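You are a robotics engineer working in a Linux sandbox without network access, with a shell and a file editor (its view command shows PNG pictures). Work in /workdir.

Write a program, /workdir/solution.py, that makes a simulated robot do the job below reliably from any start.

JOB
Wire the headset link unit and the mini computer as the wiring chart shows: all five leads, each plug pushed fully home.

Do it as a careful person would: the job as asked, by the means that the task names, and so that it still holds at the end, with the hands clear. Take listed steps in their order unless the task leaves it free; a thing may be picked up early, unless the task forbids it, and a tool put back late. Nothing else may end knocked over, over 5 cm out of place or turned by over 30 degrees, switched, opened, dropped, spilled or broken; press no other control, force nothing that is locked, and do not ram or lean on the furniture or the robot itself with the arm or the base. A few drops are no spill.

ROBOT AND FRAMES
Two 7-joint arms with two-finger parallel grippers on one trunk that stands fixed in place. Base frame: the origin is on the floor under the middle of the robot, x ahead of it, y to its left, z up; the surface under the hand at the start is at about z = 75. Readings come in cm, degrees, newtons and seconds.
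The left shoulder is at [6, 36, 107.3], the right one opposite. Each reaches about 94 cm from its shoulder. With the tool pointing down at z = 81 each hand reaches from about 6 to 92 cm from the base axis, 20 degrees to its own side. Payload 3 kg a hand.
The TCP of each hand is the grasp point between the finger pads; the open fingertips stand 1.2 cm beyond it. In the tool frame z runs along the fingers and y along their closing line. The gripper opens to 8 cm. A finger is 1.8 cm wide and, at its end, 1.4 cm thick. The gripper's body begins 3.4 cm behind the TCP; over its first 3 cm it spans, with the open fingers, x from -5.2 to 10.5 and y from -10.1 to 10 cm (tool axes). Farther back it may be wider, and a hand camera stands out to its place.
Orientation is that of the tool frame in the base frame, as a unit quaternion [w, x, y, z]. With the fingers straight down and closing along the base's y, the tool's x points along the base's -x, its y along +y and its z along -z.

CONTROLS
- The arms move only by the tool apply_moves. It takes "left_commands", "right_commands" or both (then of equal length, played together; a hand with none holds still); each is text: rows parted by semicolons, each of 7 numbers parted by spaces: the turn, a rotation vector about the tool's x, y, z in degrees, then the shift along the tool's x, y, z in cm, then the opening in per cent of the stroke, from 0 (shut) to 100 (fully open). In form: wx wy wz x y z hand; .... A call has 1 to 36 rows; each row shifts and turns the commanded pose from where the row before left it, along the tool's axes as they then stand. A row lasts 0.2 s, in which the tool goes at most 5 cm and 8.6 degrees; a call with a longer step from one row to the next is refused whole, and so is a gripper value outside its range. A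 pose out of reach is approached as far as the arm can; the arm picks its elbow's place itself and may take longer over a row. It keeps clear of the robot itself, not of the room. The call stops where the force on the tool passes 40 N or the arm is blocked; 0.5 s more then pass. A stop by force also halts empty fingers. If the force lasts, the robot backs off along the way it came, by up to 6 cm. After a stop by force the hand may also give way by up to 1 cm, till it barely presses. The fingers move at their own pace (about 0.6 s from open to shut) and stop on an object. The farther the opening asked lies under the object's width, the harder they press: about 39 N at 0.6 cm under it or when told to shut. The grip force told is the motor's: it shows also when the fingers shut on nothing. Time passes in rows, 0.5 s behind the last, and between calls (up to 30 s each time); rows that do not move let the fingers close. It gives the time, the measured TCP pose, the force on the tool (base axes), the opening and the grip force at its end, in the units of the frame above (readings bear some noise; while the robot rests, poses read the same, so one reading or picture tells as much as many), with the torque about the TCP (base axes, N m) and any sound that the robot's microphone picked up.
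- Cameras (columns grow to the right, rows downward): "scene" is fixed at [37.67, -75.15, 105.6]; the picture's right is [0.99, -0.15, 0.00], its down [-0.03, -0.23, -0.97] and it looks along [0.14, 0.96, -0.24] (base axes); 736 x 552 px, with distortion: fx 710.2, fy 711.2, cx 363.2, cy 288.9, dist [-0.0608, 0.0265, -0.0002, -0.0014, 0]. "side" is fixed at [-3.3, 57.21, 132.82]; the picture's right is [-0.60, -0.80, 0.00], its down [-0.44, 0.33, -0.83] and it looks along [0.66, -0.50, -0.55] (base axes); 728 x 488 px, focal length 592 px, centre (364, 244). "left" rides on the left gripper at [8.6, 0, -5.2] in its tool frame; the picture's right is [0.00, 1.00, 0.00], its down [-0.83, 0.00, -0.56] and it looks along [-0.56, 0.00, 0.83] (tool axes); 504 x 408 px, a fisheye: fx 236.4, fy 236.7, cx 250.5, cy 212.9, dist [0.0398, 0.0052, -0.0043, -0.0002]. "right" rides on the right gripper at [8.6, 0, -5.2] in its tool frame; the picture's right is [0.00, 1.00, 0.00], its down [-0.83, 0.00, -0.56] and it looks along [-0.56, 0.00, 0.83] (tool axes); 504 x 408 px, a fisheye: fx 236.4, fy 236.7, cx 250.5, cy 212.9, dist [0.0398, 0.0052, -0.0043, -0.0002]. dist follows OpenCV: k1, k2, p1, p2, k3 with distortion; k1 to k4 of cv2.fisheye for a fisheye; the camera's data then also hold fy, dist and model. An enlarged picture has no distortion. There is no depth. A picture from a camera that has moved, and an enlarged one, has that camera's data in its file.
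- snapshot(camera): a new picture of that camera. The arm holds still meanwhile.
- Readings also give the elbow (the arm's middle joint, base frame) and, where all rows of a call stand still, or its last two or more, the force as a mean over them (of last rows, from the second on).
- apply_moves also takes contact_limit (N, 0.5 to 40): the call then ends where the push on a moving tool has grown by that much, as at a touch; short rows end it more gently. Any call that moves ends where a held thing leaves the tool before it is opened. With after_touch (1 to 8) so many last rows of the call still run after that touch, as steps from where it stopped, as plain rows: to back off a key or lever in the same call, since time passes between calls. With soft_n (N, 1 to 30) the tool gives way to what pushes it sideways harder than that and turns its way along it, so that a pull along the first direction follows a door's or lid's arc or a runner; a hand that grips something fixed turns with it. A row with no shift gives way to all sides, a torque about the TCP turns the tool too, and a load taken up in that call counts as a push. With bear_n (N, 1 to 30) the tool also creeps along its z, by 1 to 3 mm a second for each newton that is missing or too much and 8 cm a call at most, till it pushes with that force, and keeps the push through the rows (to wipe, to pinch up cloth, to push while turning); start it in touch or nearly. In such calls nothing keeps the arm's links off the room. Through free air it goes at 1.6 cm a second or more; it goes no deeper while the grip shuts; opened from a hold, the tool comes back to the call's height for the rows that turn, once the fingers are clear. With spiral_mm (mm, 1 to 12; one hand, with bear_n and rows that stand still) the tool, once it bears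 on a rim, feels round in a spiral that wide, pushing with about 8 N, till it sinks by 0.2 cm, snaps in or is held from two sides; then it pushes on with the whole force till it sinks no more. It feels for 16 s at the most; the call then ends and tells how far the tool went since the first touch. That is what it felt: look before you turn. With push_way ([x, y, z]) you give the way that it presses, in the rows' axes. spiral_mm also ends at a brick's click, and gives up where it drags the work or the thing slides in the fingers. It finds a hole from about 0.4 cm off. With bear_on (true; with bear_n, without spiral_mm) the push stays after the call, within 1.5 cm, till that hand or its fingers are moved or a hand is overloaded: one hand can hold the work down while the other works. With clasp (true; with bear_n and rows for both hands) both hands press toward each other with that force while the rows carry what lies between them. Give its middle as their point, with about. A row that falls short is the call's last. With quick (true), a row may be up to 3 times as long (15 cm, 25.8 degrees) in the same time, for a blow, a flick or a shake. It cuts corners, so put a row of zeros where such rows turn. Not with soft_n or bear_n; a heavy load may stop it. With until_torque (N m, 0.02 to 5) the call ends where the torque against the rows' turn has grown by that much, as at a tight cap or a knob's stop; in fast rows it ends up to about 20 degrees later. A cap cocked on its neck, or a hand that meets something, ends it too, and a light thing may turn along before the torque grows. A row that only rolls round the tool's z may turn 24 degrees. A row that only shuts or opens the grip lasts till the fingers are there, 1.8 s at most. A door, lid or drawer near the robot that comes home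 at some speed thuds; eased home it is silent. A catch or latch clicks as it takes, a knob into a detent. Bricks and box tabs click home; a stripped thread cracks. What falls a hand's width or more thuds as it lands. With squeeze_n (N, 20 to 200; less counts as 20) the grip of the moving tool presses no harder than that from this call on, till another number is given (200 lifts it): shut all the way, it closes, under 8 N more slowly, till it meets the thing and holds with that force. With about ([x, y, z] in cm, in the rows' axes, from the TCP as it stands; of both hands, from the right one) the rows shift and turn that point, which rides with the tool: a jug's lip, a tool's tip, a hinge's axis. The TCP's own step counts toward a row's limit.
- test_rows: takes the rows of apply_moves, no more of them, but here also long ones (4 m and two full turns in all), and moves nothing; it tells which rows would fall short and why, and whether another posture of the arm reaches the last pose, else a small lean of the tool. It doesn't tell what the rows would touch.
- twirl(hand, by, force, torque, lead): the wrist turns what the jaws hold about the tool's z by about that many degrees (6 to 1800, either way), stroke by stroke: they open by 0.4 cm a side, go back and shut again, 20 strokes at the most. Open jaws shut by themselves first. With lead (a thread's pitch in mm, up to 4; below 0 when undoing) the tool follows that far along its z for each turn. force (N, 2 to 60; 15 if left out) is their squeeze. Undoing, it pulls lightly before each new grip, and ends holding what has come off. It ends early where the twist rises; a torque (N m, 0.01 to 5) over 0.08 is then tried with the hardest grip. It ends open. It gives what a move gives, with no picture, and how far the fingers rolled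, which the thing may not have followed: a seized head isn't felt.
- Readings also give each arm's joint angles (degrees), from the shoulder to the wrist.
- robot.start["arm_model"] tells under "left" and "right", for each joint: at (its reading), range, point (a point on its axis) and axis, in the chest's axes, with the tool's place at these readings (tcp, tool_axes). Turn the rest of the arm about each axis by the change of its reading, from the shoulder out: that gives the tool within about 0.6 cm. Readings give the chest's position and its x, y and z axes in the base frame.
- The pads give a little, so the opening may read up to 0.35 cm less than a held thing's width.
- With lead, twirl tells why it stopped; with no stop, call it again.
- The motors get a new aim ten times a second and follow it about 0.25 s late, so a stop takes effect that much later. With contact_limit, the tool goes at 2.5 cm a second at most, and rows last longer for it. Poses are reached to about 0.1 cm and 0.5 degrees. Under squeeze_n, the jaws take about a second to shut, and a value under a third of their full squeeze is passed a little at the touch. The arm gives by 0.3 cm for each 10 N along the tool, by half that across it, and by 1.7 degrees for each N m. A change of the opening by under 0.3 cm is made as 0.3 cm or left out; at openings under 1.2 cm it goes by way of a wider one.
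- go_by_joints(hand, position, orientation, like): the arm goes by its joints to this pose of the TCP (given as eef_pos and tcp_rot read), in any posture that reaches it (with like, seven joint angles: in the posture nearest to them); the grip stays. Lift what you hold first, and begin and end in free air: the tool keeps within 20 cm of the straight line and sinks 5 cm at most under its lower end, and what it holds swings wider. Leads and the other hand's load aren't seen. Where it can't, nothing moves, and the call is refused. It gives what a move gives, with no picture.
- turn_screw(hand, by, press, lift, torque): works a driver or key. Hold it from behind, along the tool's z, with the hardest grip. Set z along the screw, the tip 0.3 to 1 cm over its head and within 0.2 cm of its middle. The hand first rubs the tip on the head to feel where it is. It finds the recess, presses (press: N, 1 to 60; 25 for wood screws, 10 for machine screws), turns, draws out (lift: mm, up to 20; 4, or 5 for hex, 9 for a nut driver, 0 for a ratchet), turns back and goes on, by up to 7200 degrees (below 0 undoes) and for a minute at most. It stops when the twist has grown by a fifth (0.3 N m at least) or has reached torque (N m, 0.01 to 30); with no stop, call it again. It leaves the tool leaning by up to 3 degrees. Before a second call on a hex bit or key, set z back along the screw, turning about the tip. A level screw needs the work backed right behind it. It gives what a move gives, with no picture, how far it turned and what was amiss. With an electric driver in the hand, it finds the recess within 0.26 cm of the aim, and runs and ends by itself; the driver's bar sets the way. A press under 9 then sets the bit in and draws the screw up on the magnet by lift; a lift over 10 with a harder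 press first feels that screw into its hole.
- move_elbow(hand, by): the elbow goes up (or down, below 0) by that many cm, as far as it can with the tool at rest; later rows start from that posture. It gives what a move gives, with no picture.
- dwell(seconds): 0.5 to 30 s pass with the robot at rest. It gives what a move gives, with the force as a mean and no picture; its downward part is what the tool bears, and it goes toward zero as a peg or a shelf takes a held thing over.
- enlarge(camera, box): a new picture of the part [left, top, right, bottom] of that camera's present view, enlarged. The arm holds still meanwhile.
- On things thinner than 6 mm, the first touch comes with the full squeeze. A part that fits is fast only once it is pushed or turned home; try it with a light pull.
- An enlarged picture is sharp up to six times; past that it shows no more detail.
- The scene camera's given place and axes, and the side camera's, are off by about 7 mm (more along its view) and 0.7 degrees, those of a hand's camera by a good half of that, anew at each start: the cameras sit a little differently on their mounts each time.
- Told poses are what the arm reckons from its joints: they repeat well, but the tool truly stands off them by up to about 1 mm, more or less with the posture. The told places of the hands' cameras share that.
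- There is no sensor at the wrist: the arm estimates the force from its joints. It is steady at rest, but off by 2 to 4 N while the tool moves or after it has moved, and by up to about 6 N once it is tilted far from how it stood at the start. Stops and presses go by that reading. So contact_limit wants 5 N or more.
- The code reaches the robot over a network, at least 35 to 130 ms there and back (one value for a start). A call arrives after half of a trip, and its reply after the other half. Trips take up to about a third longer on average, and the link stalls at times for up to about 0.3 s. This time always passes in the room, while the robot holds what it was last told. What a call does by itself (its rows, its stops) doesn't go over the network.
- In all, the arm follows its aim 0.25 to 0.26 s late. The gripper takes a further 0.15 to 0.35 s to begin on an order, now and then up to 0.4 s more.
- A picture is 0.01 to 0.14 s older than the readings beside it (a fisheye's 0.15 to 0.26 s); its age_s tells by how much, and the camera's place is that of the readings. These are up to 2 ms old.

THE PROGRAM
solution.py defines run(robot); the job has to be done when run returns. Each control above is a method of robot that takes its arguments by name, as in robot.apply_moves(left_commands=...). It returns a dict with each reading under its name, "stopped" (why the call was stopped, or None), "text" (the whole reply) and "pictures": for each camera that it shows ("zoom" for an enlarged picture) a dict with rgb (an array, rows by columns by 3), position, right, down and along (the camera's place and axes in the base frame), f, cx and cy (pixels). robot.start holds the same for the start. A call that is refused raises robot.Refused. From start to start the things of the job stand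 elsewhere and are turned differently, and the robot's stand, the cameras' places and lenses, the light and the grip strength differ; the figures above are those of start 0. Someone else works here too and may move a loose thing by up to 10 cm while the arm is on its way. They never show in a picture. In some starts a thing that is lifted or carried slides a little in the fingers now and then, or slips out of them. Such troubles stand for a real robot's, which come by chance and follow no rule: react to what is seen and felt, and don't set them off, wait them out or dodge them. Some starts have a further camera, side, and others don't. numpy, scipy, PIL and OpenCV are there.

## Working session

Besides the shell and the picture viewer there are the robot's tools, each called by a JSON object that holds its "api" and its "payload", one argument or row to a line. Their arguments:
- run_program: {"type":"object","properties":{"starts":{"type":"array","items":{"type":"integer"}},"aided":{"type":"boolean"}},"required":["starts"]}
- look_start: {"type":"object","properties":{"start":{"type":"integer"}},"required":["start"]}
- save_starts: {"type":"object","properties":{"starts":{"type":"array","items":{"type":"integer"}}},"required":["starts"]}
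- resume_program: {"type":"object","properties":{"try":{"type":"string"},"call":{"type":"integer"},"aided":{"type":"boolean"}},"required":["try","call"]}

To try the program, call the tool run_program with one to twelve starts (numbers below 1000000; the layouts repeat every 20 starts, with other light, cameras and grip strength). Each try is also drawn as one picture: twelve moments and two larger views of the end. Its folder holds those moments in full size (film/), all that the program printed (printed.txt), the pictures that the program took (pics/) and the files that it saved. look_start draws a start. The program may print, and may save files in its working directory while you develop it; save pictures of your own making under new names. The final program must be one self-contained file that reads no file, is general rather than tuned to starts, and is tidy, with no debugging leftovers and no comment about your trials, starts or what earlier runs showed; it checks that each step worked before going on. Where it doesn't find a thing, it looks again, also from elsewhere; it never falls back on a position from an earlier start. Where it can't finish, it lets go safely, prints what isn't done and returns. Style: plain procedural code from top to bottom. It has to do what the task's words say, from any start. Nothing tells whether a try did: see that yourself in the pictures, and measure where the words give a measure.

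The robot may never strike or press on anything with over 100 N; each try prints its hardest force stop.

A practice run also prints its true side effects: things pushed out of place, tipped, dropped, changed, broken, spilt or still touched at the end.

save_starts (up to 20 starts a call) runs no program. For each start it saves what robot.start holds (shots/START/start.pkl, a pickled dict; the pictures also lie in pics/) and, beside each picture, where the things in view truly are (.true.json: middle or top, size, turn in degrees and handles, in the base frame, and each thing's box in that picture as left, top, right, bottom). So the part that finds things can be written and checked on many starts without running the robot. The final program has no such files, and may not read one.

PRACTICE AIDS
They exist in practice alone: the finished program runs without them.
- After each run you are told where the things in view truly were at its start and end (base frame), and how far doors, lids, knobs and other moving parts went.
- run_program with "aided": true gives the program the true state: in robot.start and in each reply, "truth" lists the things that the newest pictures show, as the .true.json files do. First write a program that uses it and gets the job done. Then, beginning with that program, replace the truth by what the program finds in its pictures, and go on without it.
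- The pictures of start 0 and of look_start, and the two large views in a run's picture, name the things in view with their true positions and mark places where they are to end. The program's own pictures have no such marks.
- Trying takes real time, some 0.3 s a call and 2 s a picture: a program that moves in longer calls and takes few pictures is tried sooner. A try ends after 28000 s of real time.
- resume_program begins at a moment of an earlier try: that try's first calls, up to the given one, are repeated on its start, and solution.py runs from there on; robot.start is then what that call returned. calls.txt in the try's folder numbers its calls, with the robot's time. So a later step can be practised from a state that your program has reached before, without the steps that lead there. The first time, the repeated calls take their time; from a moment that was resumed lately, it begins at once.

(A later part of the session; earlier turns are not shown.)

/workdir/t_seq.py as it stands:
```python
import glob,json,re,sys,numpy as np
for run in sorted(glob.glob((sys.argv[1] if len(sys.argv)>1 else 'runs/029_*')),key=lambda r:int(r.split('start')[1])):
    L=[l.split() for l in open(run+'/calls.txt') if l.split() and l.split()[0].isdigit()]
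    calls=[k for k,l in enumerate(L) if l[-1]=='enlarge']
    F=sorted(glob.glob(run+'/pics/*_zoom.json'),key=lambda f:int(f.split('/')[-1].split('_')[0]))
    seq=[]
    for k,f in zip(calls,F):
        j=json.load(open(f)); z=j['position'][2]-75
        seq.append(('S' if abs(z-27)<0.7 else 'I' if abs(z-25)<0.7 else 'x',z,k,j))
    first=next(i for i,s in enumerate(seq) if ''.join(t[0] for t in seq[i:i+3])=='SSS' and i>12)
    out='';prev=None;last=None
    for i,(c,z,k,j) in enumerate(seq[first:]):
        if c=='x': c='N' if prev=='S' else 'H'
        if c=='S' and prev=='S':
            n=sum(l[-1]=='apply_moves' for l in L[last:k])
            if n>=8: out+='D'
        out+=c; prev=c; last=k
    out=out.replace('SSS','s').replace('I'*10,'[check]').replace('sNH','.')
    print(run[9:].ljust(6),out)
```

```bash
cd /workdir && sed -n 860,1265p solution.py
```

```text
    place = socket_place(grasp["socket"]) - AHEAD * BODIES[lead][0] / 2
    hard = obstacles(scene["plugs"], place, radius=26, but=grasp["seen"])
    all_round, spots = np.vstack([hard, scene["cables"][scene["marks"] != MARKS[lead]]]), []
    for x, y in itertools.product(range(-5, -15, -2), range(-6, 7)):
        shift = [x, y, 1.3 - SOCKET_HEIGHT]
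        plug, pose = np.r_[place + shift, 0, 0, 0], shifted(grasp["pushing"], *shift)
        gain = min(clearance(lead, plug, all_round), 2.6) - 0.6 * spring_back(scene, lead, plug)
        spots.append((gain + 4 * min(*room(pose, 3.0, hard), 0.5) - 0.05 * np.hypot(x, 2 * y), pose))
    return max(spots, key=lambda spot: spot[0])[1]


def hanging_loop(lead):
    """Points on the table under the loop in which a lead will hang from its sockets."""
    left, right = (socket_place(socket)[1] for socket in WIRING[lead])
    angles, depth = np.linspace(0, np.pi, 40), 17.5 - (left - right) / 5
    return np.c_[-3 - depth * np.sin(angles), (left + right) / 2 + (left - right) / 2 * np.cos(angles), 0 * angles]


def in_lane(lead, plug):
    """Whether a plug lies close before one of a lead's sockets, where that lead's cable will shut the fingers out."""
    return plug[0] > -9.5 and any(abs(plug[1] - socket_place(socket)[1]) < 2 for socket in WIRING[lead])


def plan_drags(scene, lead, plug, loops):
    """The ways to shift a plug by its cable into free room and turn it toward the devices, the best first.

    The room under the loops that are yet to be hung doesn't count as free.
    """
    hard = obstacles(scene["plugs"], plug, radius=26, but=plug)
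    foreign = within(scene["cables"][scene["marks"] != MARKS[lead]], plug, 22)
    low_cables, low_things = foreign[foreign[:, 2] < 1.6], hard[hard[:, 2] < 1.6]
    all_round = np.vstack([foreign, hard, *loops])
    anchors = [pose[:3] - AHEAD * BODIES[lead][0] / 2 for pose in scene["sitting"][lead].values()]
    drags = []
    for pinch in plan_pinches(scene, lead, plug, hard):
        start, slack = shifted(pinch["pose"], z=0.3), CABLE_LENGTH - 0.5 - pinch["behind"]
        for bearing, distance, swing in itertools.product(range(0, 360, 30), (3, 5.5, 8), (0, 20, -20, 45, -45)):
            goal = start + np.r_[distance * turn(plug[3] + bearing)[:, 0], swing, 0, 0]
            moved = carried_along(plug, start, goal)
            if abs(goal[3]) > 90 or not -25 < moved[0] < -5 or goal[0] < -29 or abs(moved[1]) > 40:
                continue
            if any(np.linalg.norm(goal[:3] - anchor) > slack for anchor in anchors):
                continue
            forward, sideways, _ = (moved[:3] - plug[:3]) @ turn(plug[3] + swing / 2)
            bending = 0.05 * max(pinch["behind"] - 4.5, 0) * (abs(sideways) + 0.5 * max(forward, 0))
            askew = 0.02 * max(abs((moved[3] + 180) % 360 - 180) - 25, 0)
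            gain = 1.2 * min(clearance(lead, moved, all_round), 2.6) - 0.6 * spring_back(scene, lead, moved)
            score = pinch["score"] + gain - bending - askew - 0.04 * distance - 0.004 * abs(swing)
            drags.append({**pinch, "start": start, "goal": goal, "score": score})
    checked = []
    for drag in sorted(drags, key=lambda drag: -drag["score"])[:400]:
        way = np.linspace(drag["start"], drag["goal"], 7)[1:]
        if min(min(room(pose, 1.0, hard)) for pose in way) > 0.1:
            passed = [carried_along(plug, drag["start"], pose) for pose in way]
            rubs = sum(weight * (clearance(lead, pose, points) < min(clearance(lead, plug, points) + 0.1, 0))
                       for pose in passed for weight, points in ((0.4, low_cables), (0.6, low_things)))
            shoves = any(room(pose, 1.0, foreign)[0] < 0.1 for pose in way)
            checked.append({**drag, "score": drag["score"] - rubs - 1.5 * shoves})
    return sorted(checked, key=lambda drag: -drag["score"])


# ---------------------------------------------------------------- plugging in

def carrying_way(start, goal):
    """Waypoints that lift a plug over the other leads and bring it to a pose before the devices."""
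    height = 7.5 if abs(start[3]) < 40 else 11.5
    lifted = backed_off(start, max(height - start[2], 0) / np.cos(np.radians(start[4])))
    return [lifted, shifted(lifted, x=min(goal[0] - lifted[0], 0)), shifted(goal, z=height - goal[2]), goal]


def untried(job, grasps):
    return [grasp for grasp in grasps
            if not any((abs(grasp["pose"] - pose) < [0.4, 0.4, 0.4, 4, 4, 4]).all() for pose in job["failed grasps"])]


def choose_grasp(job, hand, scene, lead, plug, socket):
    """The best grasp of a plug that the arm can follow all the way into the socket, or None."""
    for grasp in untried(job, plan_grasps(scene, lead, plug, socket))[:12]:
        pose, pushing = grasp["pose"], grasp["pushing"]
        way = [backed_off(pose, 15), pose, *carrying_way(pose, shifted(pushing, x=-3.5, z=-1)),
               shifted(pushing, x=1), backed_off(pushing, 11)]
        if in_reach(job, hand, way):
            return {**grasp, "socket": socket, "seen": plug}
    return None


def next_grasp(job, hand, scene, lead, pairs):
    """The grasp for the first (plug, socket) pair that is clear of other cables, else for the first that has one."""
    hemmed_in = None
    for plug, socket in pairs:
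        grasp = choose_grasp(job, hand, scene, lead, plug, socket)
        if grasp and grasp["clean"]:
            return grasp
        hemmed_in = hemmed_in or grasp
    return hemmed_in


def approach(job, hand, grasp):
    """Come to 6 cm from a grasp, over the devices first and then along the fingers."""
    job["opening"][hand] = grasp["opening"]
    return move(job, hand, backed_off(grasp["pose"], 15), backed_off(grasp["pose"], 6), rest=3)


def take(job, hand, pose, widths):
    """Go down to the pose and shut the fingers. True if they then hold a thing of one of those widths."""
    for distance in (2.5, 0.7, 0):
        lag = np.clip(job["aim"][hand] - read_pose(job, hand), -0.3, 0.3)[:3]
        if not move(job, hand, shifted(backed_off(pose, distance), *lag), step=0.4, contact_limit=9):
            break
    if np.linalg.norm(read_pose(job, hand)[:3] - pose[:3]) > 0.4:
        return False
    opening = set_opening(job, hand, 0.0)
    return any(-0.36 < opening - width < 0.15 for width in widths)


def let_go(job, hand, opening):
    """Open the fingers no more than there is room for, and draw the hand back."""
    if job["opening"][hand] < opening:
        set_opening(job, hand, opening)
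    rise(job, hand)


def pick_plug(job, hand, lead, grasp):
    """Check from close by that the plug is still there, and take it. Gives how it sits in the tool's axes, or None."""
    plug = grasp["plug"]
    if approach(job, hand, grasp):
        view = mark_leads(look(job, hand, around(plug[:3], 3.5)), job["grey"][hand])
        seen, support = fit_plug([view], lead, plug, [0.3, 0.3, 0.01, 4, 0.5, 0.5])
        shift = seen[:3] - plug[:3]
        in_place = support > 0.4 and np.linalg.norm(shift) < 0.6
        if in_place and take(job, hand, shifted(grasp["pose"], *shift), BODIES[lead][1:]):
            pose = read_pose(job, hand)
            axes = turn(pose[3], plug[4])
            middle = grasp["point"] + shift + axes[:, 0] * np.linalg.norm(plug[:3] - grasp["point"])
            return {"place": (middle - pose[:3]) @ tool_axes(pose) * [1, 0, 1], "axes": tool_axes(pose).T @ axes}
    job["failed grasps"].append(grasp["pose"])
    let_go(job, hand, grasp["opening"])
    return None


def holding_pose(held, lead, tip):
    """The hand's pose at which the held plug points straight ahead and has its tip at a place."""
    pose = np.r_[0, 0, 0, angles_of(held["axes"].T @ FINGERS_DOWN)]
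    local_tip = held["place"] + held["axes"][:, 0] * (BODIES[lead][0] / 2 + PINS[lead])
    return shifted(pose, *(tip - tool_axes(pose) @ local_tip))


def sight_plug_and_socket(job, hand, lead, socket, held):
    """See in one picture how the plug sits in the fingers (None if it isn't seen) and where the socket is."""
    pose, place = read_pose(job, hand), socket_place(socket)
    tool = tool_axes(pose)
    guess = np.r_[pose[:3] + tool @ held["place"], angles_of(tool @ held["axes"])]
    view = look(job, hand, np.vstack([around(guess[:3], 2.7), around(place, 1.8)]))
    mark_leads(view, job["grey"][hand], blur=1.5, dark=0.04)
    fits = (fit_held_plug(view, lead, shifted(guess, z=slip)) for slip in (0, 0.45, -0.45))
    plug, seen = next((fit for fit in fits if fit is not None), None), find_socket(view, socket, place, 0.3)
    if plug is None:
        return None, place
    return {"place": (plug[:3] - pose[:3]) @ tool, "axes": tool.T @ turn(*plug[3:])}, place if seen is None else seen


def push_ahead(job, hand, distance, idle):
    """Advance the hand's aim. Gives the force it then pushes with and how far it truly went."""
    start = read_pose(job, hand)
    move(job, hand, shifted(job["aim"][hand], x=distance), step=0.35)
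    return idle - read_force(job, hand)[0], read_pose(job, hand)[0] - start[0]


def push_home(job, hand, idle, firm=14):
    """Push in short steps till the plug goes no farther under a firm push, then ease off to a light one."""
    stalls = 0
    for _ in range(12):
        force, went = push_ahead(job, hand, 0.25, idle)
        stalls = stalls + 1 if went < 0.04 else 0
        if force > 33 or job["reply"]["stopped"] or (force > firm and stalls >= (1 if job["snapped"] else 2)):
            break
    move(job, hand, shifted(job["aim"][hand], x=-ARM_GIVE * max(force - 7, 0)))


def feel_for_socket(job, hand):
    """With the pin on the rim, feel round for the opening."""
    pose = job["aim"][hand]
    send_rows(job, hand, [pose] * 2, bear_n=10, spiral_mm=3, push_way=list(AHEAD @ tool_axes(pose)))
    job["aim"][hand] = read_pose(job, hand)


def insert(job, hand, goal):
    """From a pose that has the pin half a centimetre before the socket, push the plug in. True if it snapped in."""
    move(job, hand, shifted(goal, x=-0.7), goal, step=1.0, rest=1)
    move(job, hand, shifted(goal, *(goal - read_pose(job, hand))[:3]), rest=1)
    job["snapped"], idle = False, read_force(job, hand)[0]
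    push_ahead(job, hand, 0.65, idle)
    push_home(job, hand, idle)
    if not job["snapped"] and read_pose(job, hand)[0] - goal[0] < 1.0:
        feel_for_socket(job, hand)
        push_home(job, hand, idle)
    if not job["snapped"]:
        move(job, hand, shifted(job["aim"][hand], x=goal[0] - 0.7 - job["aim"][hand][0]), step=0.5)
    return job["snapped"]


def plug_in(job, hand, lead, socket, held):
    """Bring the held plug to its socket and push it home. True if it snapped in.

    A plug that is hidden by cables gets one attempt by touch; one that is lost or held on its edge gets none.
    """
    before, hidden = socket_place(socket) - [2.5, 0, 1.15], 0
    if not move(job, hand, *carrying_way(job["aim"][hand], holding_pose(held, lead, before)), step=2.5, rest=3):
        return False
    for _ in range(4):
        seen, place = sight_plug_and_socket(job, hand, lead, socket, held)
        held, hidden = seen or held, hidden + (seen is None)
        if hidden > 1 or abs(job["reply"][hand + "_grip_width"] - BODIES[lead][1]) > 0.4:
            return False
        goal = holding_pose(held, lead, place - 0.5 * AHEAD)
        if min(room(shifted(goal, x=0.5 + PINS[lead]), BODIES[lead][1], obstacles([], goal))) < -0.1:
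            return False
        if abs(goal[3:] - job["aim"][hand][3:]).max() < 4 and insert(job, hand, goal):
            return True
        move(job, hand, holding_pose(held, lead, before), step=1.0, rest=3)
    return False


def lay_down(job, hand, spot):
    """Draw what the hand holds back from the devices, bring it over a pose, and lower it till it is there or bears."""
    pose = job["aim"][hand]
    back = shifted(pose, x=min(spot[0] - pose[0], 0))
    move(job, hand, back, [*spot[:2], pose[2], *spot[3:]], spot, step=0.5, contact_limit=8)


def wire_plug(job, hand, scene, lead, grasp):
    """Take a plug and push it home, from the table or from where it sits in its socket."""
    socket, held = grasp["socket"], pick_plug(job, hand, lead, grasp)
    if held is None:
        return
    if socket in scene["sitting"][lead]:
        job["snapped"] = False
        push_home(job, hand, read_force(job, hand)[0], firm=24)
        if read_pose(job, hand)[0] - holding_pose(held, lead, socket_place(socket))[0] > PINS[lead] - 0.6:
            job["home"].add(socket)
    else:
        others = [pose for pose in plugs_of(scene, lead) if pose is not grasp["seen"]]
        job["last seen"][lead] = [socket_place(socket)] + others
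        if plug_in(job, hand, lead, socket, held):
            job["home"].add(socket)
        elif job["reply"][hand + "_grip_width"] > 0.6:
            job["failed grasps"].append(grasp["pose"])
            lay_down(job, hand, clearest_spot(scene, lead, grasp))
    let_go(job, hand, BODIES[lead][1] + 0.7)


def choose_drag(job, hand, scene, lead, stuck):
    """The best drag within reach, or None: of another plug out of a lead's lanes, else of its own if they are stuck."""
    strays = [(other, plug, [hanging_loop(lead)]) for other in WIRING for plug in scene["loose"][other]
              if other != lead and scene["loose"][lead] and in_lane(lead, plug)]
    own = [(lead, plug, []) for plug in scene["loose"][lead] if stuck]
    drags = [drag for task in strays or own for drag in untried(job, plan_drags(scene, *task))]
    for drag in sorted(drags, key=lambda drag: -drag["score"])[:60:4]:
        if in_reach(job, hand, [backed_off(drag["pose"], 15), drag["pose"], drag["goal"], backed_off(drag["goal"], 7)]):
            return drag
    return None


def drag_free(job, hand, drag):
    """Shift a plug that can't be gripped by its cable."""
    if approach(job, hand, drag) and take(job, hand, drag["pose"], [CABLE_WIDTH]):
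        if not move(job, hand, drag["start"], drag["goal"], step=0.5, contact_limit=10):
            back = drag["start"][:3] - job["aim"][hand][:3]
            move(job, hand, shifted(job["aim"][hand], *(back / max(np.linalg.norm(back), 1))), step=0.5)
            job["failed grasps"].append(drag["pose"])
    else:
        job["failed grasps"].append(drag["pose"])
    let_go(job, hand, drag["opening"])


# ---------------------------------------------------------------- the job

def open_leads(job):
    return [lead for lead in WIRING if not job["home"] >= set(WIRING[lead])]


def use_hand(job, lead):
    """The hand on the side of the lead's sockets; the other one is put aside."""
    on_left = sum(socket_place(socket)[1] for socket in WIRING[lead]) > 0
    park(job, "right" if on_left else "left")
    return "left" if on_left else "right"


def note_progress(job, scene, lead):
    """Strike off plugs that are no longer seen home. Gives the (plug, socket) pairs still to do, the next first."""
    sitting = scene["sitting"][lead]
    empty = [socket for socket in WIRING[lead] if socket not in sitting]
    job["home"] -= {*empty, *(socket for socket, plug in sitting.items() if plug[0] + BODIES[lead][0] / 2 < -0.6)}
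    pairs = list(zip(sorted(scene["loose"][lead], key=lambda plug: -plug[1]), empty))
    if sum(socket_place(socket)[1] - plug[1] for plug, socket in pairs) < 0:
        pairs.reverse()
    return [(plug, socket) for socket, plug in sitting.items() if socket not in job["home"]] + pairs


def wire_lead(job, lead):
    """Work on a lead till both its plugs are seen home. False if it is left because another one lies in its way."""
    hand, drags = use_hand(job, lead), 0
    for _ in range(8):
        scene = survey_lead(job, hand, lead)
        pairs = note_progress(job, scene, lead)
        near = [other for plug in scene["loose"][lead] for other in leads_at(scene, lead, plug, 1.2, -0.55)]
        in_the_way = {(lead, other) for other in near if other in open_leads(job)}
        if in_the_way - job["in the way"]:
            job["in the way"] |= in_the_way
            return False
        grasp = next_grasp(job, hand, scene, lead, pairs)
        drag = drags < 3 and choose_drag(job, hand, scene, lead, stuck=not (grasp and grasp["clean"]))
        if drag:
            drag_free(job, hand, drag)
            drags += 1
        elif grasp:
            wire_plug(job, hand, scene, lead, grasp)
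        else:
            break
    return True


def hindrance(job, lead, later):
    """The cost of doing a lead before another: that one lies in its way, or its loop will lie on that one's plugs."""
    loop = hanging_loop(lead)[:, :2]
    distances = [np.linalg.norm(loop - plug[:2] + [0.5, 0], axis=1).min() for plug in job["last seen"].get(later, [])]
    return sum(max(6 - distance, 0) ** 2 for distance in distances) + 60 * ((lead, later) in job["in the way"])


def best_order(job, leads):
    """The order in which the leads get least in each other's way."""
    costs = {pair: hindrance(job, *pair) for pair in itertools.permutations(leads, 2)}
    return min(itertools.permutations(leads), key=lambda order: sum(map(costs.get, itertools.combinations(order, 2))))


def check_all(job):
    """Look closely at each plug, and strike off those that stand out. A doubtful one gets one more push."""
    for lead, sockets in WIRING.items():
        for socket in (socket for socket in sockets if socket in job["home"]):
            seat = inspect_plug(job, use_hand(job, lead), lead, socket)
            most_gap, most_yaw = (0.28, 8.0) if socket in job["pushed again"] else (0.15, 2.5)
            if seat is None or seat[0] > most_gap or abs(seat[1]) > most_yaw:
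                job["home"].remove(socket)
                job["pushed again"].add(socket)


def find_devices(job):
    """Find the row in the hand cameras' wide views, from elsewhere if need be, and make it both hands' frame."""
    for back, outward, up in ((0, 0, 0), (8, 0, 6), (0, 8, 0), (6, 0, 4)):
        for hand in SIDES:
            move(job, hand, shifted(job["aim"][hand], -back, SIDES[hand] * outward, up), rest=1)
        place, score = find_row([snapshot(job, hand) for hand in SIDES])
        if score > 0.55:
            for hand in SIDES:
                set_frame(job, hand, [*place, TABLE_HEIGHT], 0)
            return True
    return False


def wire_all(job):
    """Fix both cameras by the sockets, take a first look at the leads, and wire them."""
    for hand, other in (("left", "right"), ("right", "left")):
        park(job, other)
        set_posture(job, hand)
        if not (calibrate(job, hand) or calibrate(job, hand)):
            print(f"The {hand} hand's camera can't make out the sockets.")
            return
        survey(job, hand, SIDES[hand] * 17 - 26, SIDES[hand] * 17 + 26)
    turns = dict.fromkeys(WIRING, 0)
    while leads := [lead for lead in open_leads(job) if turns[lead] < 5]:
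        fewest = min(turns[lead] for lead in leads)
        lead = best_order(job, [lead for lead in leads if turns[lead] == fewest])[0]
        turns[lead] += wire_lead(job, lead)
        if all(turns[lead] == 5 for lead in open_leads(job)):
            check_all(job)


def stand_down(job, hand):
    """Lay down whatever the hand still holds, and put the hand aside."""
    if job["opening"][hand] == 0:
        pose = job["aim"][hand]
        lay_down(job, hand, shifted(pose, x=min(-7 - pose[0], 0), z=1.8 - pose[2]))
        let_go(job, hand, 3.0)
    park(job, hand)


def run(robot):
    job = {"robot": robot, "reply": robot.start, "snapped": False, "home": set(), "pushed again": set(),
           "in the way": set(), "failed grasps": [], "last seen": {}, "grey": {}, "aim": {}, "frame": {}, "mount": {},
           "opening": {}, "camera axes": {}}
    for hand in SIDES:
        job["frame"][hand], job["mount"][hand], job["opening"][hand] = BASE_FRAME, np.zeros(6), 8.0
        job["aim"][hand] = read_pose(job, hand)
        camera = make_view(robot.start["pictures"][hand], job["frame"][hand], job["mount"][hand])
        job["camera axes"][hand] = tool_axes(job["aim"][hand]).T @ camera["axes"]
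    if find_devices(job):
        try:
            wire_all(job)
        except robot.Refused as refusal:
            print(f"The robot refused a step: {refusal}")
        for hand in SIDES:
            stand_down(job, hand)
    else:
        print("The devices were not found.")
    missing = [f"{lead} lead to {socket}" for lead in WIRING for socket in WIRING[lead] if socket not in job["home"]]
    print("Not done: " + ", ".join(missing) if missing else "All five leads are plugged home.")
```

{"api": "run_program", "payload": {
  "starts": [5000,5101,5202,5303,5404,5505,5606,5707,5808,5909]
}}

```text
start 5000: the program ran to its end; ended at 633 s after 472 calls; force stops 0; side effects: none; picture: runs/036_start5000/film.png
truly, at the start (base frame, cm): red lead middle [38.8, 37.4, 75.2]; red plug middle [49.9, 38.6, 75.6], turned -100.0 degrees; red plug middle [48.9, 32.5, 75.6], turned -100.0 degrees; purple lead middle [44.6, 17.9, 75.4]; purple plug middle [53.6, 24.7, 75.6], turned -67.0 degrees; purple plug middle [55.7, 18.9, 75.6], turned -69.0 degrees; blue lead middle [48.5, 13.5, 75.3]; blue plug middle [59.6, 12.8, 75.5], turned -109.0 degrees; blue plug middle [57.6, 6.9, 75.5], turned -109.0 degrees; yellow lead middle [38.1, -1.4, 75.4]; yellow plug middle [49.4, 0.2, 75.7], turned -94.0 degrees; yellow plug middle [48.7, -5.7, 75.7], turned -98.0 degrees; green lead middle [41.8, -9.4, 75.3]; green plug middle [52.7, -12.7, 75.6], turned -121.0 degrees; green plug middle [49.6, -18.0, 75.6], turned -123.0 degrees; sorter panel middle [61.0, -42.6, 81.1], turned 0.0 degrees
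truly, at the end (base frame, cm): red lead middle [54.4, 32.0, 77.2]; red plug middle [65.0, 36.5, 79.2], turned -90.0 degrees; red plug middle [65.0, 27.6, 79.2], turned -90.0 degrees; purple lead middle [54.6, 17.4, 77.2]; purple plug middle [64.9, 23.0, 79.2], turned -90.0 degrees; purple plug middle [64.9, 11.5, 79.2], turned -90.0 degrees; blue lead middle [54.5, 12.7, 77.3]; blue plug middle [64.9, 18.4, 79.2], turned -90.0 degrees; blue plug middle [64.9, 7.1, 79.2], turned -91.0 degrees; yellow lead middle [54.5, -7.3, 77.2]; yellow plug middle [65.1, -1.7, 79.2], turned -90.0 degrees; yellow plug middle [65.2, -13.0, 79.2], turned -90.0 degrees; green lead middle [55.5, -15.9, 77.2]; green plug middle [65.2, -6.1, 79.2], turned -90.0 degrees; green plug middle [65.2, -25.8, 79.2], turned -90.0 degrees; sorter panel middle [61.0, -42.6, 81.1], turned 0.0 degrees
All five leads are plugged home.

start 5101: the program ran to its end; ended at 679 s after 485 calls; force stops 0; side effects: none; picture: runs/036_start5101/film.png
truly, at the start (base frame, cm): red lead middle [49.7, 19.6, 75.3]; red plug middle [59.0, 25.8, 75.6], turned -73.0 degrees; red plug middle [60.9, 19.9, 75.6], turned -73.0 degrees; purple lead middle [44.5, 9.9, 75.3]; purple plug middle [54.7, 14.6, 75.6], turned -81.0 degrees; purple plug middle [55.6, 8.5, 75.6], turned -81.0 degrees; blue lead middle [50.9, -7.9, 75.3]; blue plug middle [58.7, 0.2, 75.5], turned -60.0 degrees; blue plug middle [61.8, -5.1, 75.5], turned -60.0 degrees; yellow lead middle [53.0, -19.5, 75.3]; yellow plug middle [60.4, -11.5, 75.7], turned -60.0 degrees; yellow plug middle [63.5, -16.9, 75.7], turned -60.0 degrees; green lead middle [35.4, -19.3, 75.1]; green plug middle [46.3, -15.9,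 75.6], turned -89.0 degrees; green plug middle [46.5, -22.1, 75.6], turned -89.0 degrees; wiring chart middle [86.6, -2.1, 92.8], turned -95.0 degrees
truly, at the end (base frame, cm): red lead middle [54.4, 22.0, 77.2]; red plug middle [65.0, 26.5, 79.2], turned -90.0 degrees; red plug middle [65.0, 17.6, 79.2], turned -90.0 degrees; purple lead middle [54.5, 7.1, 77.4]; purple plug middle [64.9, 13.0, 79.2], turned -90.0 degrees; purple plug middle [64.9, 1.5, 79.3], turned -90.0 degrees; blue lead middle [54.6, 2.7, 77.3]; blue plug middle [64.9, 8.4, 79.2], turned -90.0 degrees; blue plug middle [64.9, -2.9, 79.2], turned -90.0 degrees; yellow lead middle [55.0, -17.2, 77.0]; yellow plug middle [65.1, -11.7, 79.2], turned -90.0 degrees; yellow plug middle [65.1, -23.0, 79.2], turned -91.0 degrees; green lead middle [55.4, -25.9, 77.3]; green plug middle [65.2, -16.1, 79.2], turned -90.0 degrees; green plug middle [65.2, -35.8, 79.2], turned -90.0 degrees; sorter panel middle [61.0, -52.6, 81.1], turned 0.0 degrees
All five leads are plugged home.

start 5202: the program ran to its end; ended at 598 s after 446 calls; force stops 0; side effects: none; picture: runs/036_start5202/film.png
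truly, at the start (base frame, cm): red lead middle [39.0, 30.4, 75.3]; red plug middle [49.7, 33.9, 75.6], turned -88.0 degrees; red plug middle [50.0, 27.7, 75.6], turned -88.0 degrees; purple lead middle [45.8, 13.5, 75.3]; purple plug middle [53.4, 21.5, 75.6], turned -62.0 degrees; purple plug middle [56.8, 16.2, 75.6], turned -60.0 degrees; blue lead middle [38.0, 8.5, 75.4]; blue plug middle [48.1, 13.5, 75.6], turned -78.0 degrees; blue plug middle [49.1, 7.5, 75.5], turned -81.0 degrees; yellow lead middle [40.2, -9.8, 75.3]; yellow plug middle [49.4, -3.1, 75.7], turned -70.0 degrees; yellow plug middle [51.5, -9.0, 75.7], turned -70.0 degrees; green lead middle [33.6, -19.1, 75.2]; green plug middle [45.0, -17.7, 75.6], turned -98.0 degrees; green plug middle [44.1, -23.8, 75.6], turned -98.0 degrees; sorter panel middle [56.0, -42.7, 81.1], turned 0.0 degrees
truly, at the end (base frame, cm): red lead middle [49.4, 32.1, 77.3]; red plug middle [60.0, 36.5, 79.2], turned -90.0 degrees; red plug middle [60.0, 27.6, 79.2], turned -90.0 degrees; purple lead middle [49.6, 17.2, 77.2]; purple plug middle [59.9, 23.0, 79.2], turned -90.0 degrees; purple plug middle [59.9, 11.5, 79.2], turned -90.0 degrees; blue lead middle [49.5, 12.7, 77.4]; blue plug middle [59.9, 18.4, 79.2], turned -90.0 degrees; blue plug middle [59.9, 7.1, 79.2], turned -90.0 degrees; yellow lead middle [49.5, -7.3, 77.1]; yellow plug middle [60.1, -1.7, 79.2], turned -90.0 degrees; yellow plug middle [60.1, -13.0, 79.2], turned -90.0 degrees; green lead middle [50.4, -15.9, 77.5]; green plug middle [60.2, -6.1, 79.2], turned -90.0 degrees; green plug middle [60.2, -25.8, 79.2], turned -90.0 degrees; sorter panel middle [56.0, -42.7, 81.1], turned 0.0 degrees
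All five leads are plugged home.

start 5303: the program ran to its end; ended at 589 s after 453 calls; force stops 0; side effects: none; picture: runs/036_start5303/film.png
truly, at the start (base frame, cm): red lead middle [42.6, 27.5, 75.3]; red plug middle [53.8, 29.0, 75.6], turned -98.0 degrees; red plug middle [52.9, 22.8, 75.6], turned -98.0 degrees; purple lead middle [38.2, 11.9, 75.3]; purple plug middle [49.3, 13.9, 75.6], turned -96.0 degrees; purple plug middle [48.7, 7.7, 75.6], turned -96.0 degrees; blue lead middle [44.6, -10.9, 75.9]; blue plug middle [55.7, -10.1, 75.5], turned -103.0 degrees; blue plug middle [54.3, -16.2, 75.5], turned -103.0 degrees; yellow lead middle [34.1, -7.0, 75.3]; yellow plug middle [45.4, -8.6, 75.7], turned -114.0 degrees; yellow plug middle [42.9, -14.2, 75.7], turned -114.0 degrees; green lead middle [32.2, -22.7, 75.2]; green plug middle [43.7, -22.0, 75.6], turned -102.0 degrees; green plug middle [42.4, -28.0, 75.6], turned -102.0 degrees; wiring chart middle [83.4, -0.8, 92.8], turned -85.0 degrees
truly, at the end (base frame, cm): red lead middle [49.4, 22.0, 77.2]; red plug middle [60.0, 26.5, 79.2], turned -90.0 degrees; red plug middle [60.0, 17.6, 79.2], turned -90.0 degrees; purple lead middle [49.6, 7.2, 77.2]; purple plug middle [59.9, 13.0, 79.2], turned -90.0 degrees; purple plug middle [59.9, 1.5, 79.2], turned -90.0 degrees; blue lead middle [49.6, 2.6, 77.7]; blue plug middle [59.9, 8.4, 79.2], turned -90.0 degrees; blue plug middle [60.0, -2.9, 79.2], turned -90.0 degrees; yellow lead middle [49.6, -17.3, 77.2]; yellow plug middle [60.2, -11.7, 79.2], turned -90.0 degrees; yellow plug middle [60.2, -23.0, 79.2], turned -90.0 degrees; green lead middle [50.5, -25.9, 77.2]; green plug middle [60.2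, -16.1, 79.2], turned -90.0 degrees; green plug middle [60.2, -35.8, 79.2], turned -90.0 degrees; sorter panel middle [56.0, -52.6, 81.1], turned 0.0 degrees
All five leads are plugged home.

start 5404: the program ran to its end; ended at 631 s after 452 calls; force stops 0; side effects: none; picture: runs/036_start5404/film.png
truly, at the start (base frame, cm): red lead middle [28.8, 31.2, 75.2]; red plug middle [39.4, 35.1, 75.6], turned -86.0 degrees; red plug middle [39.8, 28.9, 75.6], turned -86.0 degrees; purple lead middle [34.1, 21.7, 75.4]; purple plug middle [45.7, 23.9, 75.6], turned -87.0 degrees; purple plug middle [44.1, 19.1, 75.6], turned -86.0 degrees; blue lead middle [37.0, 14.1, 75.3]; blue plug middle [48.0, 11.7, 75.5], turned -114.0 degrees; blue plug middle [45.0, 6.4, 75.5], turned -120.0 degrees; yellow lead middle [38.5, -13.9, 75.3]; yellow plug middle [47.5, -6.8, 75.7], turned -68.0 degrees; yellow plug middle [49.8, -12.6, 75.7], turned -68.0 degrees; green lead middle [26.9, -15.4, 75.2]; green plug middle [38.4, -13.6, 75.7], turned -94.0 degrees; green plug middle [37.5, -19.5, 75.6], turned -96.0 degrees; wiring chart middle [76.1, 4.8, 92.8], turned -82.0 degrees
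truly, at the end (base frame, cm): red lead middle [44.4, 32.2, 77.2]; red plug middle [55.0, 36.5, 79.2], turned -90.0 degrees; red plug middle [55.0, 27.7, 79.2], turned -92.0 degrees; purple lead middle [44.6, 17.4, 77.2]; purple plug middle [54.9, 23.0, 79.2], turned -90.0 degrees; purple plug middle [54.9, 11.5, 79.2], turned -90.0 degrees; blue lead middle [44.5, 12.7, 77.3]; blue plug middle [54.9, 18.4, 79.2], turned -90.0 degrees; blue plug middle [54.9, 7.1, 79.2], turned -90.0 degrees; yellow lead middle [44.6, -7.3, 77.1]; yellow plug middle [55.1, -1.7, 79.2], turned -90.0 degrees; yellow plug middle [55.1, -13.0, 79.2], turned -90.0 degrees; green lead middle [45.6, -16.3, 77.4]; green plug middle [55.2, -6.1, 79.2], turned -90.0 degrees; green plug middle [55.2, -25.8, 79.2], turned -91.0 degrees; sorter panel middle [51.0, -42.7, 81.1], turned 0.0 degrees
All five leads are plugged home.

start 5505: the program ran to its end; ended at 679 s after 486 calls; force stops 4, the hardest at 51 N; side effects: none; picture: runs/036_start5505/film.png
truly, at the start (base frame, cm): red lead middle [28.6, 19.4, 75.2]; red plug middle [35.3, 28.4, 75.6], turned -53.0 degrees; red plug middle [39.0, 23.5, 75.6], turned -53.0 degrees; purple lead middle [38.9, 14.3, 75.4]; purple plug middle [49.0, 19.2, 75.6], turned -77.0 degrees; purple plug middle [50.0, 13.7, 75.6], turned -79.0 degrees; blue lead middle [39.7, 7.5, 75.4]; blue plug middle [50.9, 6.4, 75.5], turned -111.0 degrees; blue plug middle [48.5, 0.6, 75.5], turned -112.0 degrees; yellow lead middle [32.9, -3.2, 75.3]; yellow plug middle [44.2, -5.2, 75.7], turned -116.0 degrees; yellow plug middle [41.5, -10.7, 75.7], turned -116.0 degrees; green lead middle [33.5, -30.2, 75.3]; green plug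 middle [41.5, -21.9, 75.6], turned -60.0 degrees; green plug middle [44.6, -27.3, 75.6], turned -60.0 degrees; sorter panel middle [51.0, -47.6, 81.1], turned 0.0 degrees
truly, at the end (base frame, cm): red lead middle [44.4, 27.2, 77.2]; red plug middle [55.0, 31.5, 79.2], turned -90.0 degrees; red plug middle [55.0, 22.6, 79.2], turned -90.0 degrees; purple lead middle [44.5, 12.4, 77.2]; purple plug middle [54.9, 18.0, 79.2], turned -90.0 degrees; purple plug middle [54.9, 6.6, 79.1], turned -91.0 degrees; blue lead middle [44.6, 8.0, 77.2]; blue plug middle [54.9, 13.4, 79.2], turned -90.0 degrees; blue plug middle [54.9, 2.1, 79.2], turned -90.0 degrees; yellow lead middle [44.6, -12.3, 77.1]; yellow plug middle [55.2, -6.7, 79.2], turned -90.0 degrees; yellow plug middle [55.2, -18.0, 79.2], turned -90.0 degrees; green lead middle [45.4, -20.9, 77.5]; green plug middle [55.2, -11.1, 79.2], turned -90.0 degrees; green plug middle [55.2, -30.8, 79.2], turned -90.0 degrees; sorter panel middle [51.0, -47.6, 81.1], turned 0.0 degrees
All five leads are plugged home.

start 5606: the program ran to its end; ended at 555 s after 399 calls; force stops 0; side effects: none; picture: runs/036_start5606/film.png
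truly, at the start (base frame, cm): red lead middle [39.8, 19.8, 75.3]; red plug middle [51.1, 20.1, 75.6], turned -105.0 degrees; red plug middle [49.5, 14.1, 75.6], turned -105.0 degrees; purple lead middle [25.1, 2.3, 75.1]; purple plug middle [33.6, 9.6, 75.6], turned -65.0 degrees; purple plug middle [36.2, 4.0, 75.6], turned -65.0 degrees; blue lead middle [39.7, -9.0, 75.2]; blue plug middle [48.3, -8.7, 75.5], turned -74.0 degrees; blue plug middle [50.0, -14.6, 75.5], turned -74.0 degrees; yellow lead middle [28.7, -8.6, 75.3]; yellow plug middle [39.5, -12.1, 75.7], turned -124.0 degrees; yellow plug middle [36.1, -17.3, 75.7], turned -124.0 degrees; green lead middle [36.5, -27.6, 75.3]; green plug middle [47.8, -25.6, 75.6], turned -96.0 degrees; green plug middle [47.2, -31.8, 75.6], turned -96.0 degrees; wiring chart middle [76.6, -2.0, 92.8], turned -95.0 degrees
truly, at the end (base frame, cm): red lead middle [44.4, 22.1, 77.2]; red plug middle [55.0, 26.5, 79.2], turned -90.0 degrees; red plug middle [55.0, 17.6, 79.2], turned -90.0 degrees; purple lead middle [44.6, 7.3, 77.1]; purple plug middle [54.9, 13.0, 79.2], turned -90.0 degrees; purple plug middle [54.9, 1.5, 79.2], turned -90.0 degrees; blue lead middle [45.6, 6.2, 77.8]; blue plug middle [54.9, 8.4, 79.2], turned -90.0 degrees; blue plug middle [55.0, -2.9, 79.2], turned -90.0 degrees; yellow lead middle [44.6, -17.4, 77.2]; yellow plug middle [55.2, -11.7, 79.2], turned -90.0 degrees; yellow plug middle [55.2, -23.0, 79.2], turned -90.0 degrees; green lead middle [45.5, -25.9, 77.2]; green plug middle [55.2, -16.1, 79.2], turned -90.0 degrees; green plug middle [55.2, -35.8, 79.2], turned -90.0 degrees; sorter panel middle [51.0, -52.6, 81.1], turned 0.0 degrees
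All five leads are plugged home.

start 5707: the program ran to its end; ended at 649 s after 476 calls; force stops 0; side effects: none; picture: runs/036_start5707/film.png
truly, at the start (base frame, cm): red lead middle [43.3, 21.6, 75.3]; red plug middle [52.7, 27.8, 75.6], turned -72.0 degrees; red plug middle [54.6, 21.9, 75.6], turned -72.0 degrees; purple lead middle [39.6, 2.5, 75.2]; purple plug middle [50.7, 4.1, 75.6], turned -98.0 degrees; purple plug middle [49.9, -2.1, 75.6], turned -98.0 degrees; blue lead middle [48.5, -1.6, 75.3]; blue plug middle [58.1, 4.8, 75.5], turned -80.0 degrees; blue plug middle [59.2, -1.3, 75.5], turned -80.0 degrees; yellow lead middle [50.3, -18.3, 75.3]; yellow plug middle [58.7, -10.6, 75.7], turned -64.0 degrees; yellow plug middle [61.5, -16.1, 75.7], turned -65.0 degrees; green lead middle [46.3, -26.6, 75.4]; green plug middle [57.5, -25.8, 75.6], turned -97.0 degrees; green plug middle [57.0, -28.0, 75.6], turned -86.0 degrees; sorter panel middle [61.0, -52.6, 81.1], turned 0.0 degrees
truly, at the end (base frame, cm): red lead middle [54.4, 22.0, 77.3]; red plug middle [65.0, 26.5, 79.2], turned -90.0 degrees; red plug middle [65.0, 17.6, 79.2], turned -90.0 degrees; purple lead middle [54.6, 7.2, 77.2]; purple plug middle [64.9, 13.0, 79.2], turned -90.0 degrees; purple plug middle [64.9, 1.5, 79.2], turned -90.0 degrees; blue lead middle [54.7, 1.7, 77.3]; blue plug middle [64.9, 8.4, 79.2], turned -90.0 degrees; blue plug middle [64.9, -2.9, 79.2], turned -90.0 degrees; yellow lead middle [54.6, -17.3, 77.1]; yellow plug middle [65.2, -11.7, 79.2], turned -90.0 degrees; yellow plug middle [65.2, -23.0, 79.2], turned -90.0 degrees; green lead middle [55.4, -25.9, 77.5]; green plug middle [65.2, -16.1,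 79.2], turned -90.0 degrees; green plug middle [65.2, -35.8, 79.2], turned -90.0 degrees; sorter panel middle [61.0, -52.6, 81.1], turned 0.0 degrees
All five leads are plugged home.

start 5808: the program ran to its end; ended at 570 s after 424 calls; force stops 0; side effects: none; picture: runs/036_start5808/film.png
truly, at the start (base frame, cm): red lead middle [54.3, 35.1, 75.3]; red plug middle [65.4, 33.2, 75.6], turned -116.0 degrees; red plug middle [62.7, 27.6, 75.6], turned -116.0 degrees; purple lead middle [54.8, 9.6, 75.3]; purple plug middle [62.6, 17.6, 75.6], turned -57.0 degrees; purple plug middle [64.9, 13.5, 75.6], turned -55.0 degrees; blue lead middle [56.3, 3.6, 75.4]; blue plug middle [66.9, 7.6, 75.5], turned -85.0 degrees; blue plug middle [67.2, 1.4, 75.5], turned -87.0 degrees; yellow lead middle [49.7, -11.3, 75.3]; yellow plug middle [60.9, -9.1, 75.7], turned -94.0 degrees; yellow plug middle [60.4, -15.3, 75.7], turned -94.0 degrees; green lead middle [50.7, -27.7, 75.3]; green plug middle [58.8, -19.6, 75.6], turned -61.0 degrees; green plug middle [61.8, -25.1, 75.6], turned -61.0 degrees; sorter panel middle [66.0, -47.6, 81.1], turned 0.0 degrees
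truly, at the end (base frame, cm): red lead middle [59.4, 27.0, 77.3]; red plug middle [69.9, 31.5, 79.2], turned -89.0 degrees; red plug middle [70.0, 22.6, 79.2], turned -90.0 degrees; purple lead middle [59.5, 12.2, 77.2]; purple plug middle [69.9, 18.0, 79.2], turned -90.0 degrees; purple plug middle [69.9, 6.5, 79.2], turned -90.0 degrees; blue lead middle [59.5, 7.8, 77.4]; blue plug middle [69.9, 13.4, 79.2], turned -90.0 degrees; blue plug middle [69.9, 2.1, 79.2], turned -89.0 degrees; yellow lead middle [59.6, -12.3, 77.1]; yellow plug middle [70.2, -6.7, 79.2], turned -90.0 degrees; yellow plug middle [70.2, -18.0, 79.2], turned -90.0 degrees; green lead middle [60.4, -20.8, 77.5]; green plug middle [70.2, -11.1, 79.2], turned -90.0 degrees; green plug middle [70.2, -30.8, 79.2], turned -90.0 degrees; sorter panel middle [66.0, -47.6, 81.1], turned 0.0 degrees
All five leads are plugged home.

start 5909: the program ran to its end; ended at 677 s after 481 calls; force stops 0; side effects: none; picture: runs/036_start5909/film.png
truly, at the start (base frame, cm): red lead middle [34.9, 25.1, 75.3]; red plug middle [46.1, 26.1, 75.6], turned -101.0 degrees; red plug middle [44.9, 20.0, 75.6], turned -101.0 degrees; purple lead middle [42.1, 7.1, 75.3]; purple plug middle [51.3, 13.6, 75.6], turned -71.0 degrees; purple plug middle [53.3, 7.7, 75.6], turned -71.0 degrees; blue lead middle [41.3, -7.4, 75.3]; blue plug middle [50.1, -0.4, 75.5], turned -68.0 degrees; blue plug middle [52.5, -6.2, 75.5], turned -68.0 degrees; yellow lead middle [37.6, -19.5, 75.4]; yellow plug middle [48.1, -14.1, 75.7], turned -76.0 degrees; yellow plug middle [48.5, -20.0, 75.8], turned -75.0 degrees; green lead middle [40.4, -25.4, 75.4]; green plug middle [51.8, -25.3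, 75.6], turned -105.0 degrees; green plug middle [50.3, -31.1, 75.6], turned -107.0 degrees; wiring chart middle [83.1, -0.9, 92.8], turned -84.0 degrees
truly, at the end (base frame, cm): red lead middle [49.4, 22.0, 77.2]; red plug middle [60.0, 26.5, 79.2], turned -90.0 degrees; red plug middle [60.0, 17.6, 79.2], turned -90.0 degrees; purple lead middle [49.6, 7.2, 77.2]; purple plug middle [59.9, 13.0, 79.2], turned -90.0 degrees; purple plug middle [59.9, 1.5, 79.2], turned -90.0 degrees; blue lead middle [49.5, 2.8, 77.4]; blue plug middle [59.9, 8.4, 79.2], turned -90.0 degrees; blue plug middle [59.9, -2.9, 79.2], turned -90.0 degrees; yellow lead middle [49.5, -17.3, 77.1]; yellow plug middle [60.1, -11.7, 79.2], turned -90.0 degrees; yellow plug middle [60.1, -23.0, 79.2], turned -91.0 degrees; green lead middle [50.3, -25.9, 77.5]; green plug middle [60.2, -16.1, 79.2], turned -90.0 degrees; green plug middle [60.2, -35.8, 79.2], turned -90.0 degrees; sorter panel middle [56.0, -52.7, 81.1], turned 0.0 degrees
All five leads are plugged home.
```

```bash
cd /workdir && python3 t_seq.py 'runs/036_*'; ls runs/036_start5505 | head; grep -n -i "force\|stop" runs/036_start5505/calls.txt | cut -c1-260 | head -30; cat t_end.py
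```

```text
start5000 s..s.HsDsD.s..s..s..s[check]
start5101 ss..ssD..s.sDsD.s..ssN..s[check]
start5202 s..Hss..s.sDsD.s..s..s[check]
start5303 s..s..s..s..s..s[check]sNs[check]
start5404 s..s.sD.s..s..s.sD.s[check]
start5505 ssD..s..s.HHsD..s..s..s[check]
start5606 s..s..s..s..s..s[check]
start5707 s..ss..ssD.sDsD.s..ssD..s[check]
start5808 ssD..s..s..s..s..s[check]
start5909 s..s..s..s..s..Hs[check]sNsNs[check]
calls.txt
film
film.png
pics
printed.txt
solution.py
import sys,glob,cv2,numpy as np
rows=[]
for run in sys.argv[1:]:
    f=sorted(glob.glob(f'runs/{run}/pics/*_zoom.png'),key=lambda f:int(f.split('/')[-1].split('_')[0]))[-10:]
    ims=[cv2.imread(x)[::-1,::-1] for x in f]
    ims=[cv2.resize(np.clip(i[int(.08*len(i)):int(.8*len(i)),int(.25*i.shape[1]):int(.75*i.shape[1])]*1.5,0,255).astype(np.uint8),(170,245),interpolation=cv2.INTER_AREA) for i in ims]
    r=np.hstack(ims); cv2.putText(r,run[9:],(3,238),0,0.6,(0,255,255),2); rows.append(r)
cv2.imwrite('v/a.png',np.vstack(rows))
```

View /workdir/runs/036_start5505/film.png

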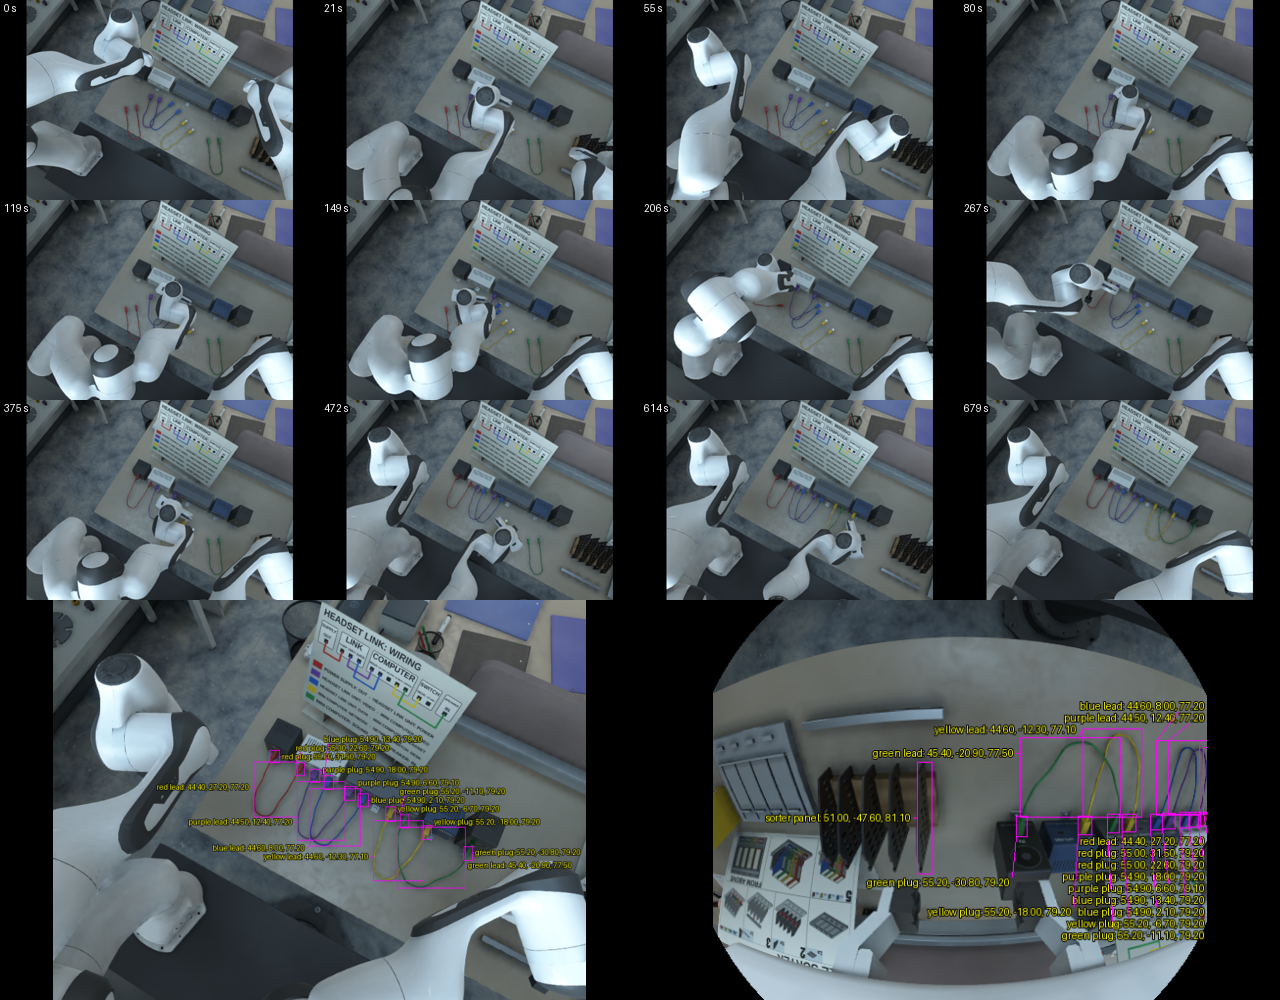

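```bash
cd /workdir && cut -c1-200 runs/036_start5505/calls.txt | sed -n '1,5p'; cat t_seq.py; cat t_ev2.py; cat t_pics.py
```

```text
1 1.0 s apply_moves
2 2.0 s apply_moves
3 2.1 s snapshot
4 2.2 s snapshot
5 5.2 s apply_moves
import glob,json,re,sys,numpy as np
for run in sorted(glob.glob((sys.argv[1] if len(sys.argv)>1 else 'runs/029_*')),key=lambda r:int(r.split('start')[1])):
    L=[l.split() for l in open(run+'/calls.txt') if l.split() and l.split()[0].isdigit()]
    calls=[k for k,l in enumerate(L) if l[-1]=='enlarge']
    F=sorted(glob.glob(run+'/pics/*_zoom.json'),key=lambda f:int(f.split('/')[-1].split('_')[0]))
    seq=[]
    for k,f in zip(calls,F):
        j=json.load(open(f)); z=j['position'][2]-75
        seq.append(('S' if abs(z-27)<0.7 else 'I' if abs(z-25)<0.7 else 'x',z,k,j))
    first=next(i for i,s in enumerate(seq) if ''.join(t[0] for t in seq[i:i+3])=='SSS' and i>12)
    out='';prev=None;last=None
    for i,(c,z,k,j) in enumerate(seq[first:]):
        if c=='x': c='N' if prev=='S' else 'H'
        if c=='S' and prev=='S':
            n=sum(l[-1]=='apply_moves' for l in L[last:k])
            if n>=8: out+='D'
        out+=c; prev=c; last=k
    out=out.replace('SSS','s').replace('I'*10,'[check]').replace('sNH','.')
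    print(run[9:].ljust(6),out)
import sys,re
src=open('t_ev.py').read().split('ims=[]')[0]; exec(src)
run=sys.argv[1]; s=seq(run)
print(' '.join(f'{i}:{t[0]}#{t[1]+1}' for i,t in enumerate(s)))
if len(sys.argv)>2:
    ims=[tile(s[int(i)],run) for i in sys.argv[2:]]
    while len(ims)%5: ims.append(ims[0]*0)
    cv2.imwrite('v/a.png',np.vstack([np.hstack(ims[k:k+5]) for k in range(0,len(ims),5)]))
import sys,glob,numpy as np,cv2
run=sys.argv[1]; F=sorted(glob.glob(f'runs/{run}/pics/*_zoom.png'),key=lambda f:int(f.split('/')[-1].split('_')[0]))
print(len(F))
sel=[F[int(i)] for i in sys.argv[2:]] or F
ims=[]
for f in sel:
    im=cv2.resize(np.clip(cv2.imread(f)[::-1,::-1]*1.5,0,255).astype(np.uint8),(300,300),interpolation=cv2.INTER_AREA); cv2.putText(im,f'{F.index(f)} '+f.split('/')[-1][:3],(3,15),0,0.5,(0,0,255),1); ims.append(im)
while len(ims)%5: ims.append(ims[0]*0)
cv2.imwrite('v/a.png',np.vstack([np.hstack(ims[k:k+5]) for k in range(0,len(ims),5)]))
```

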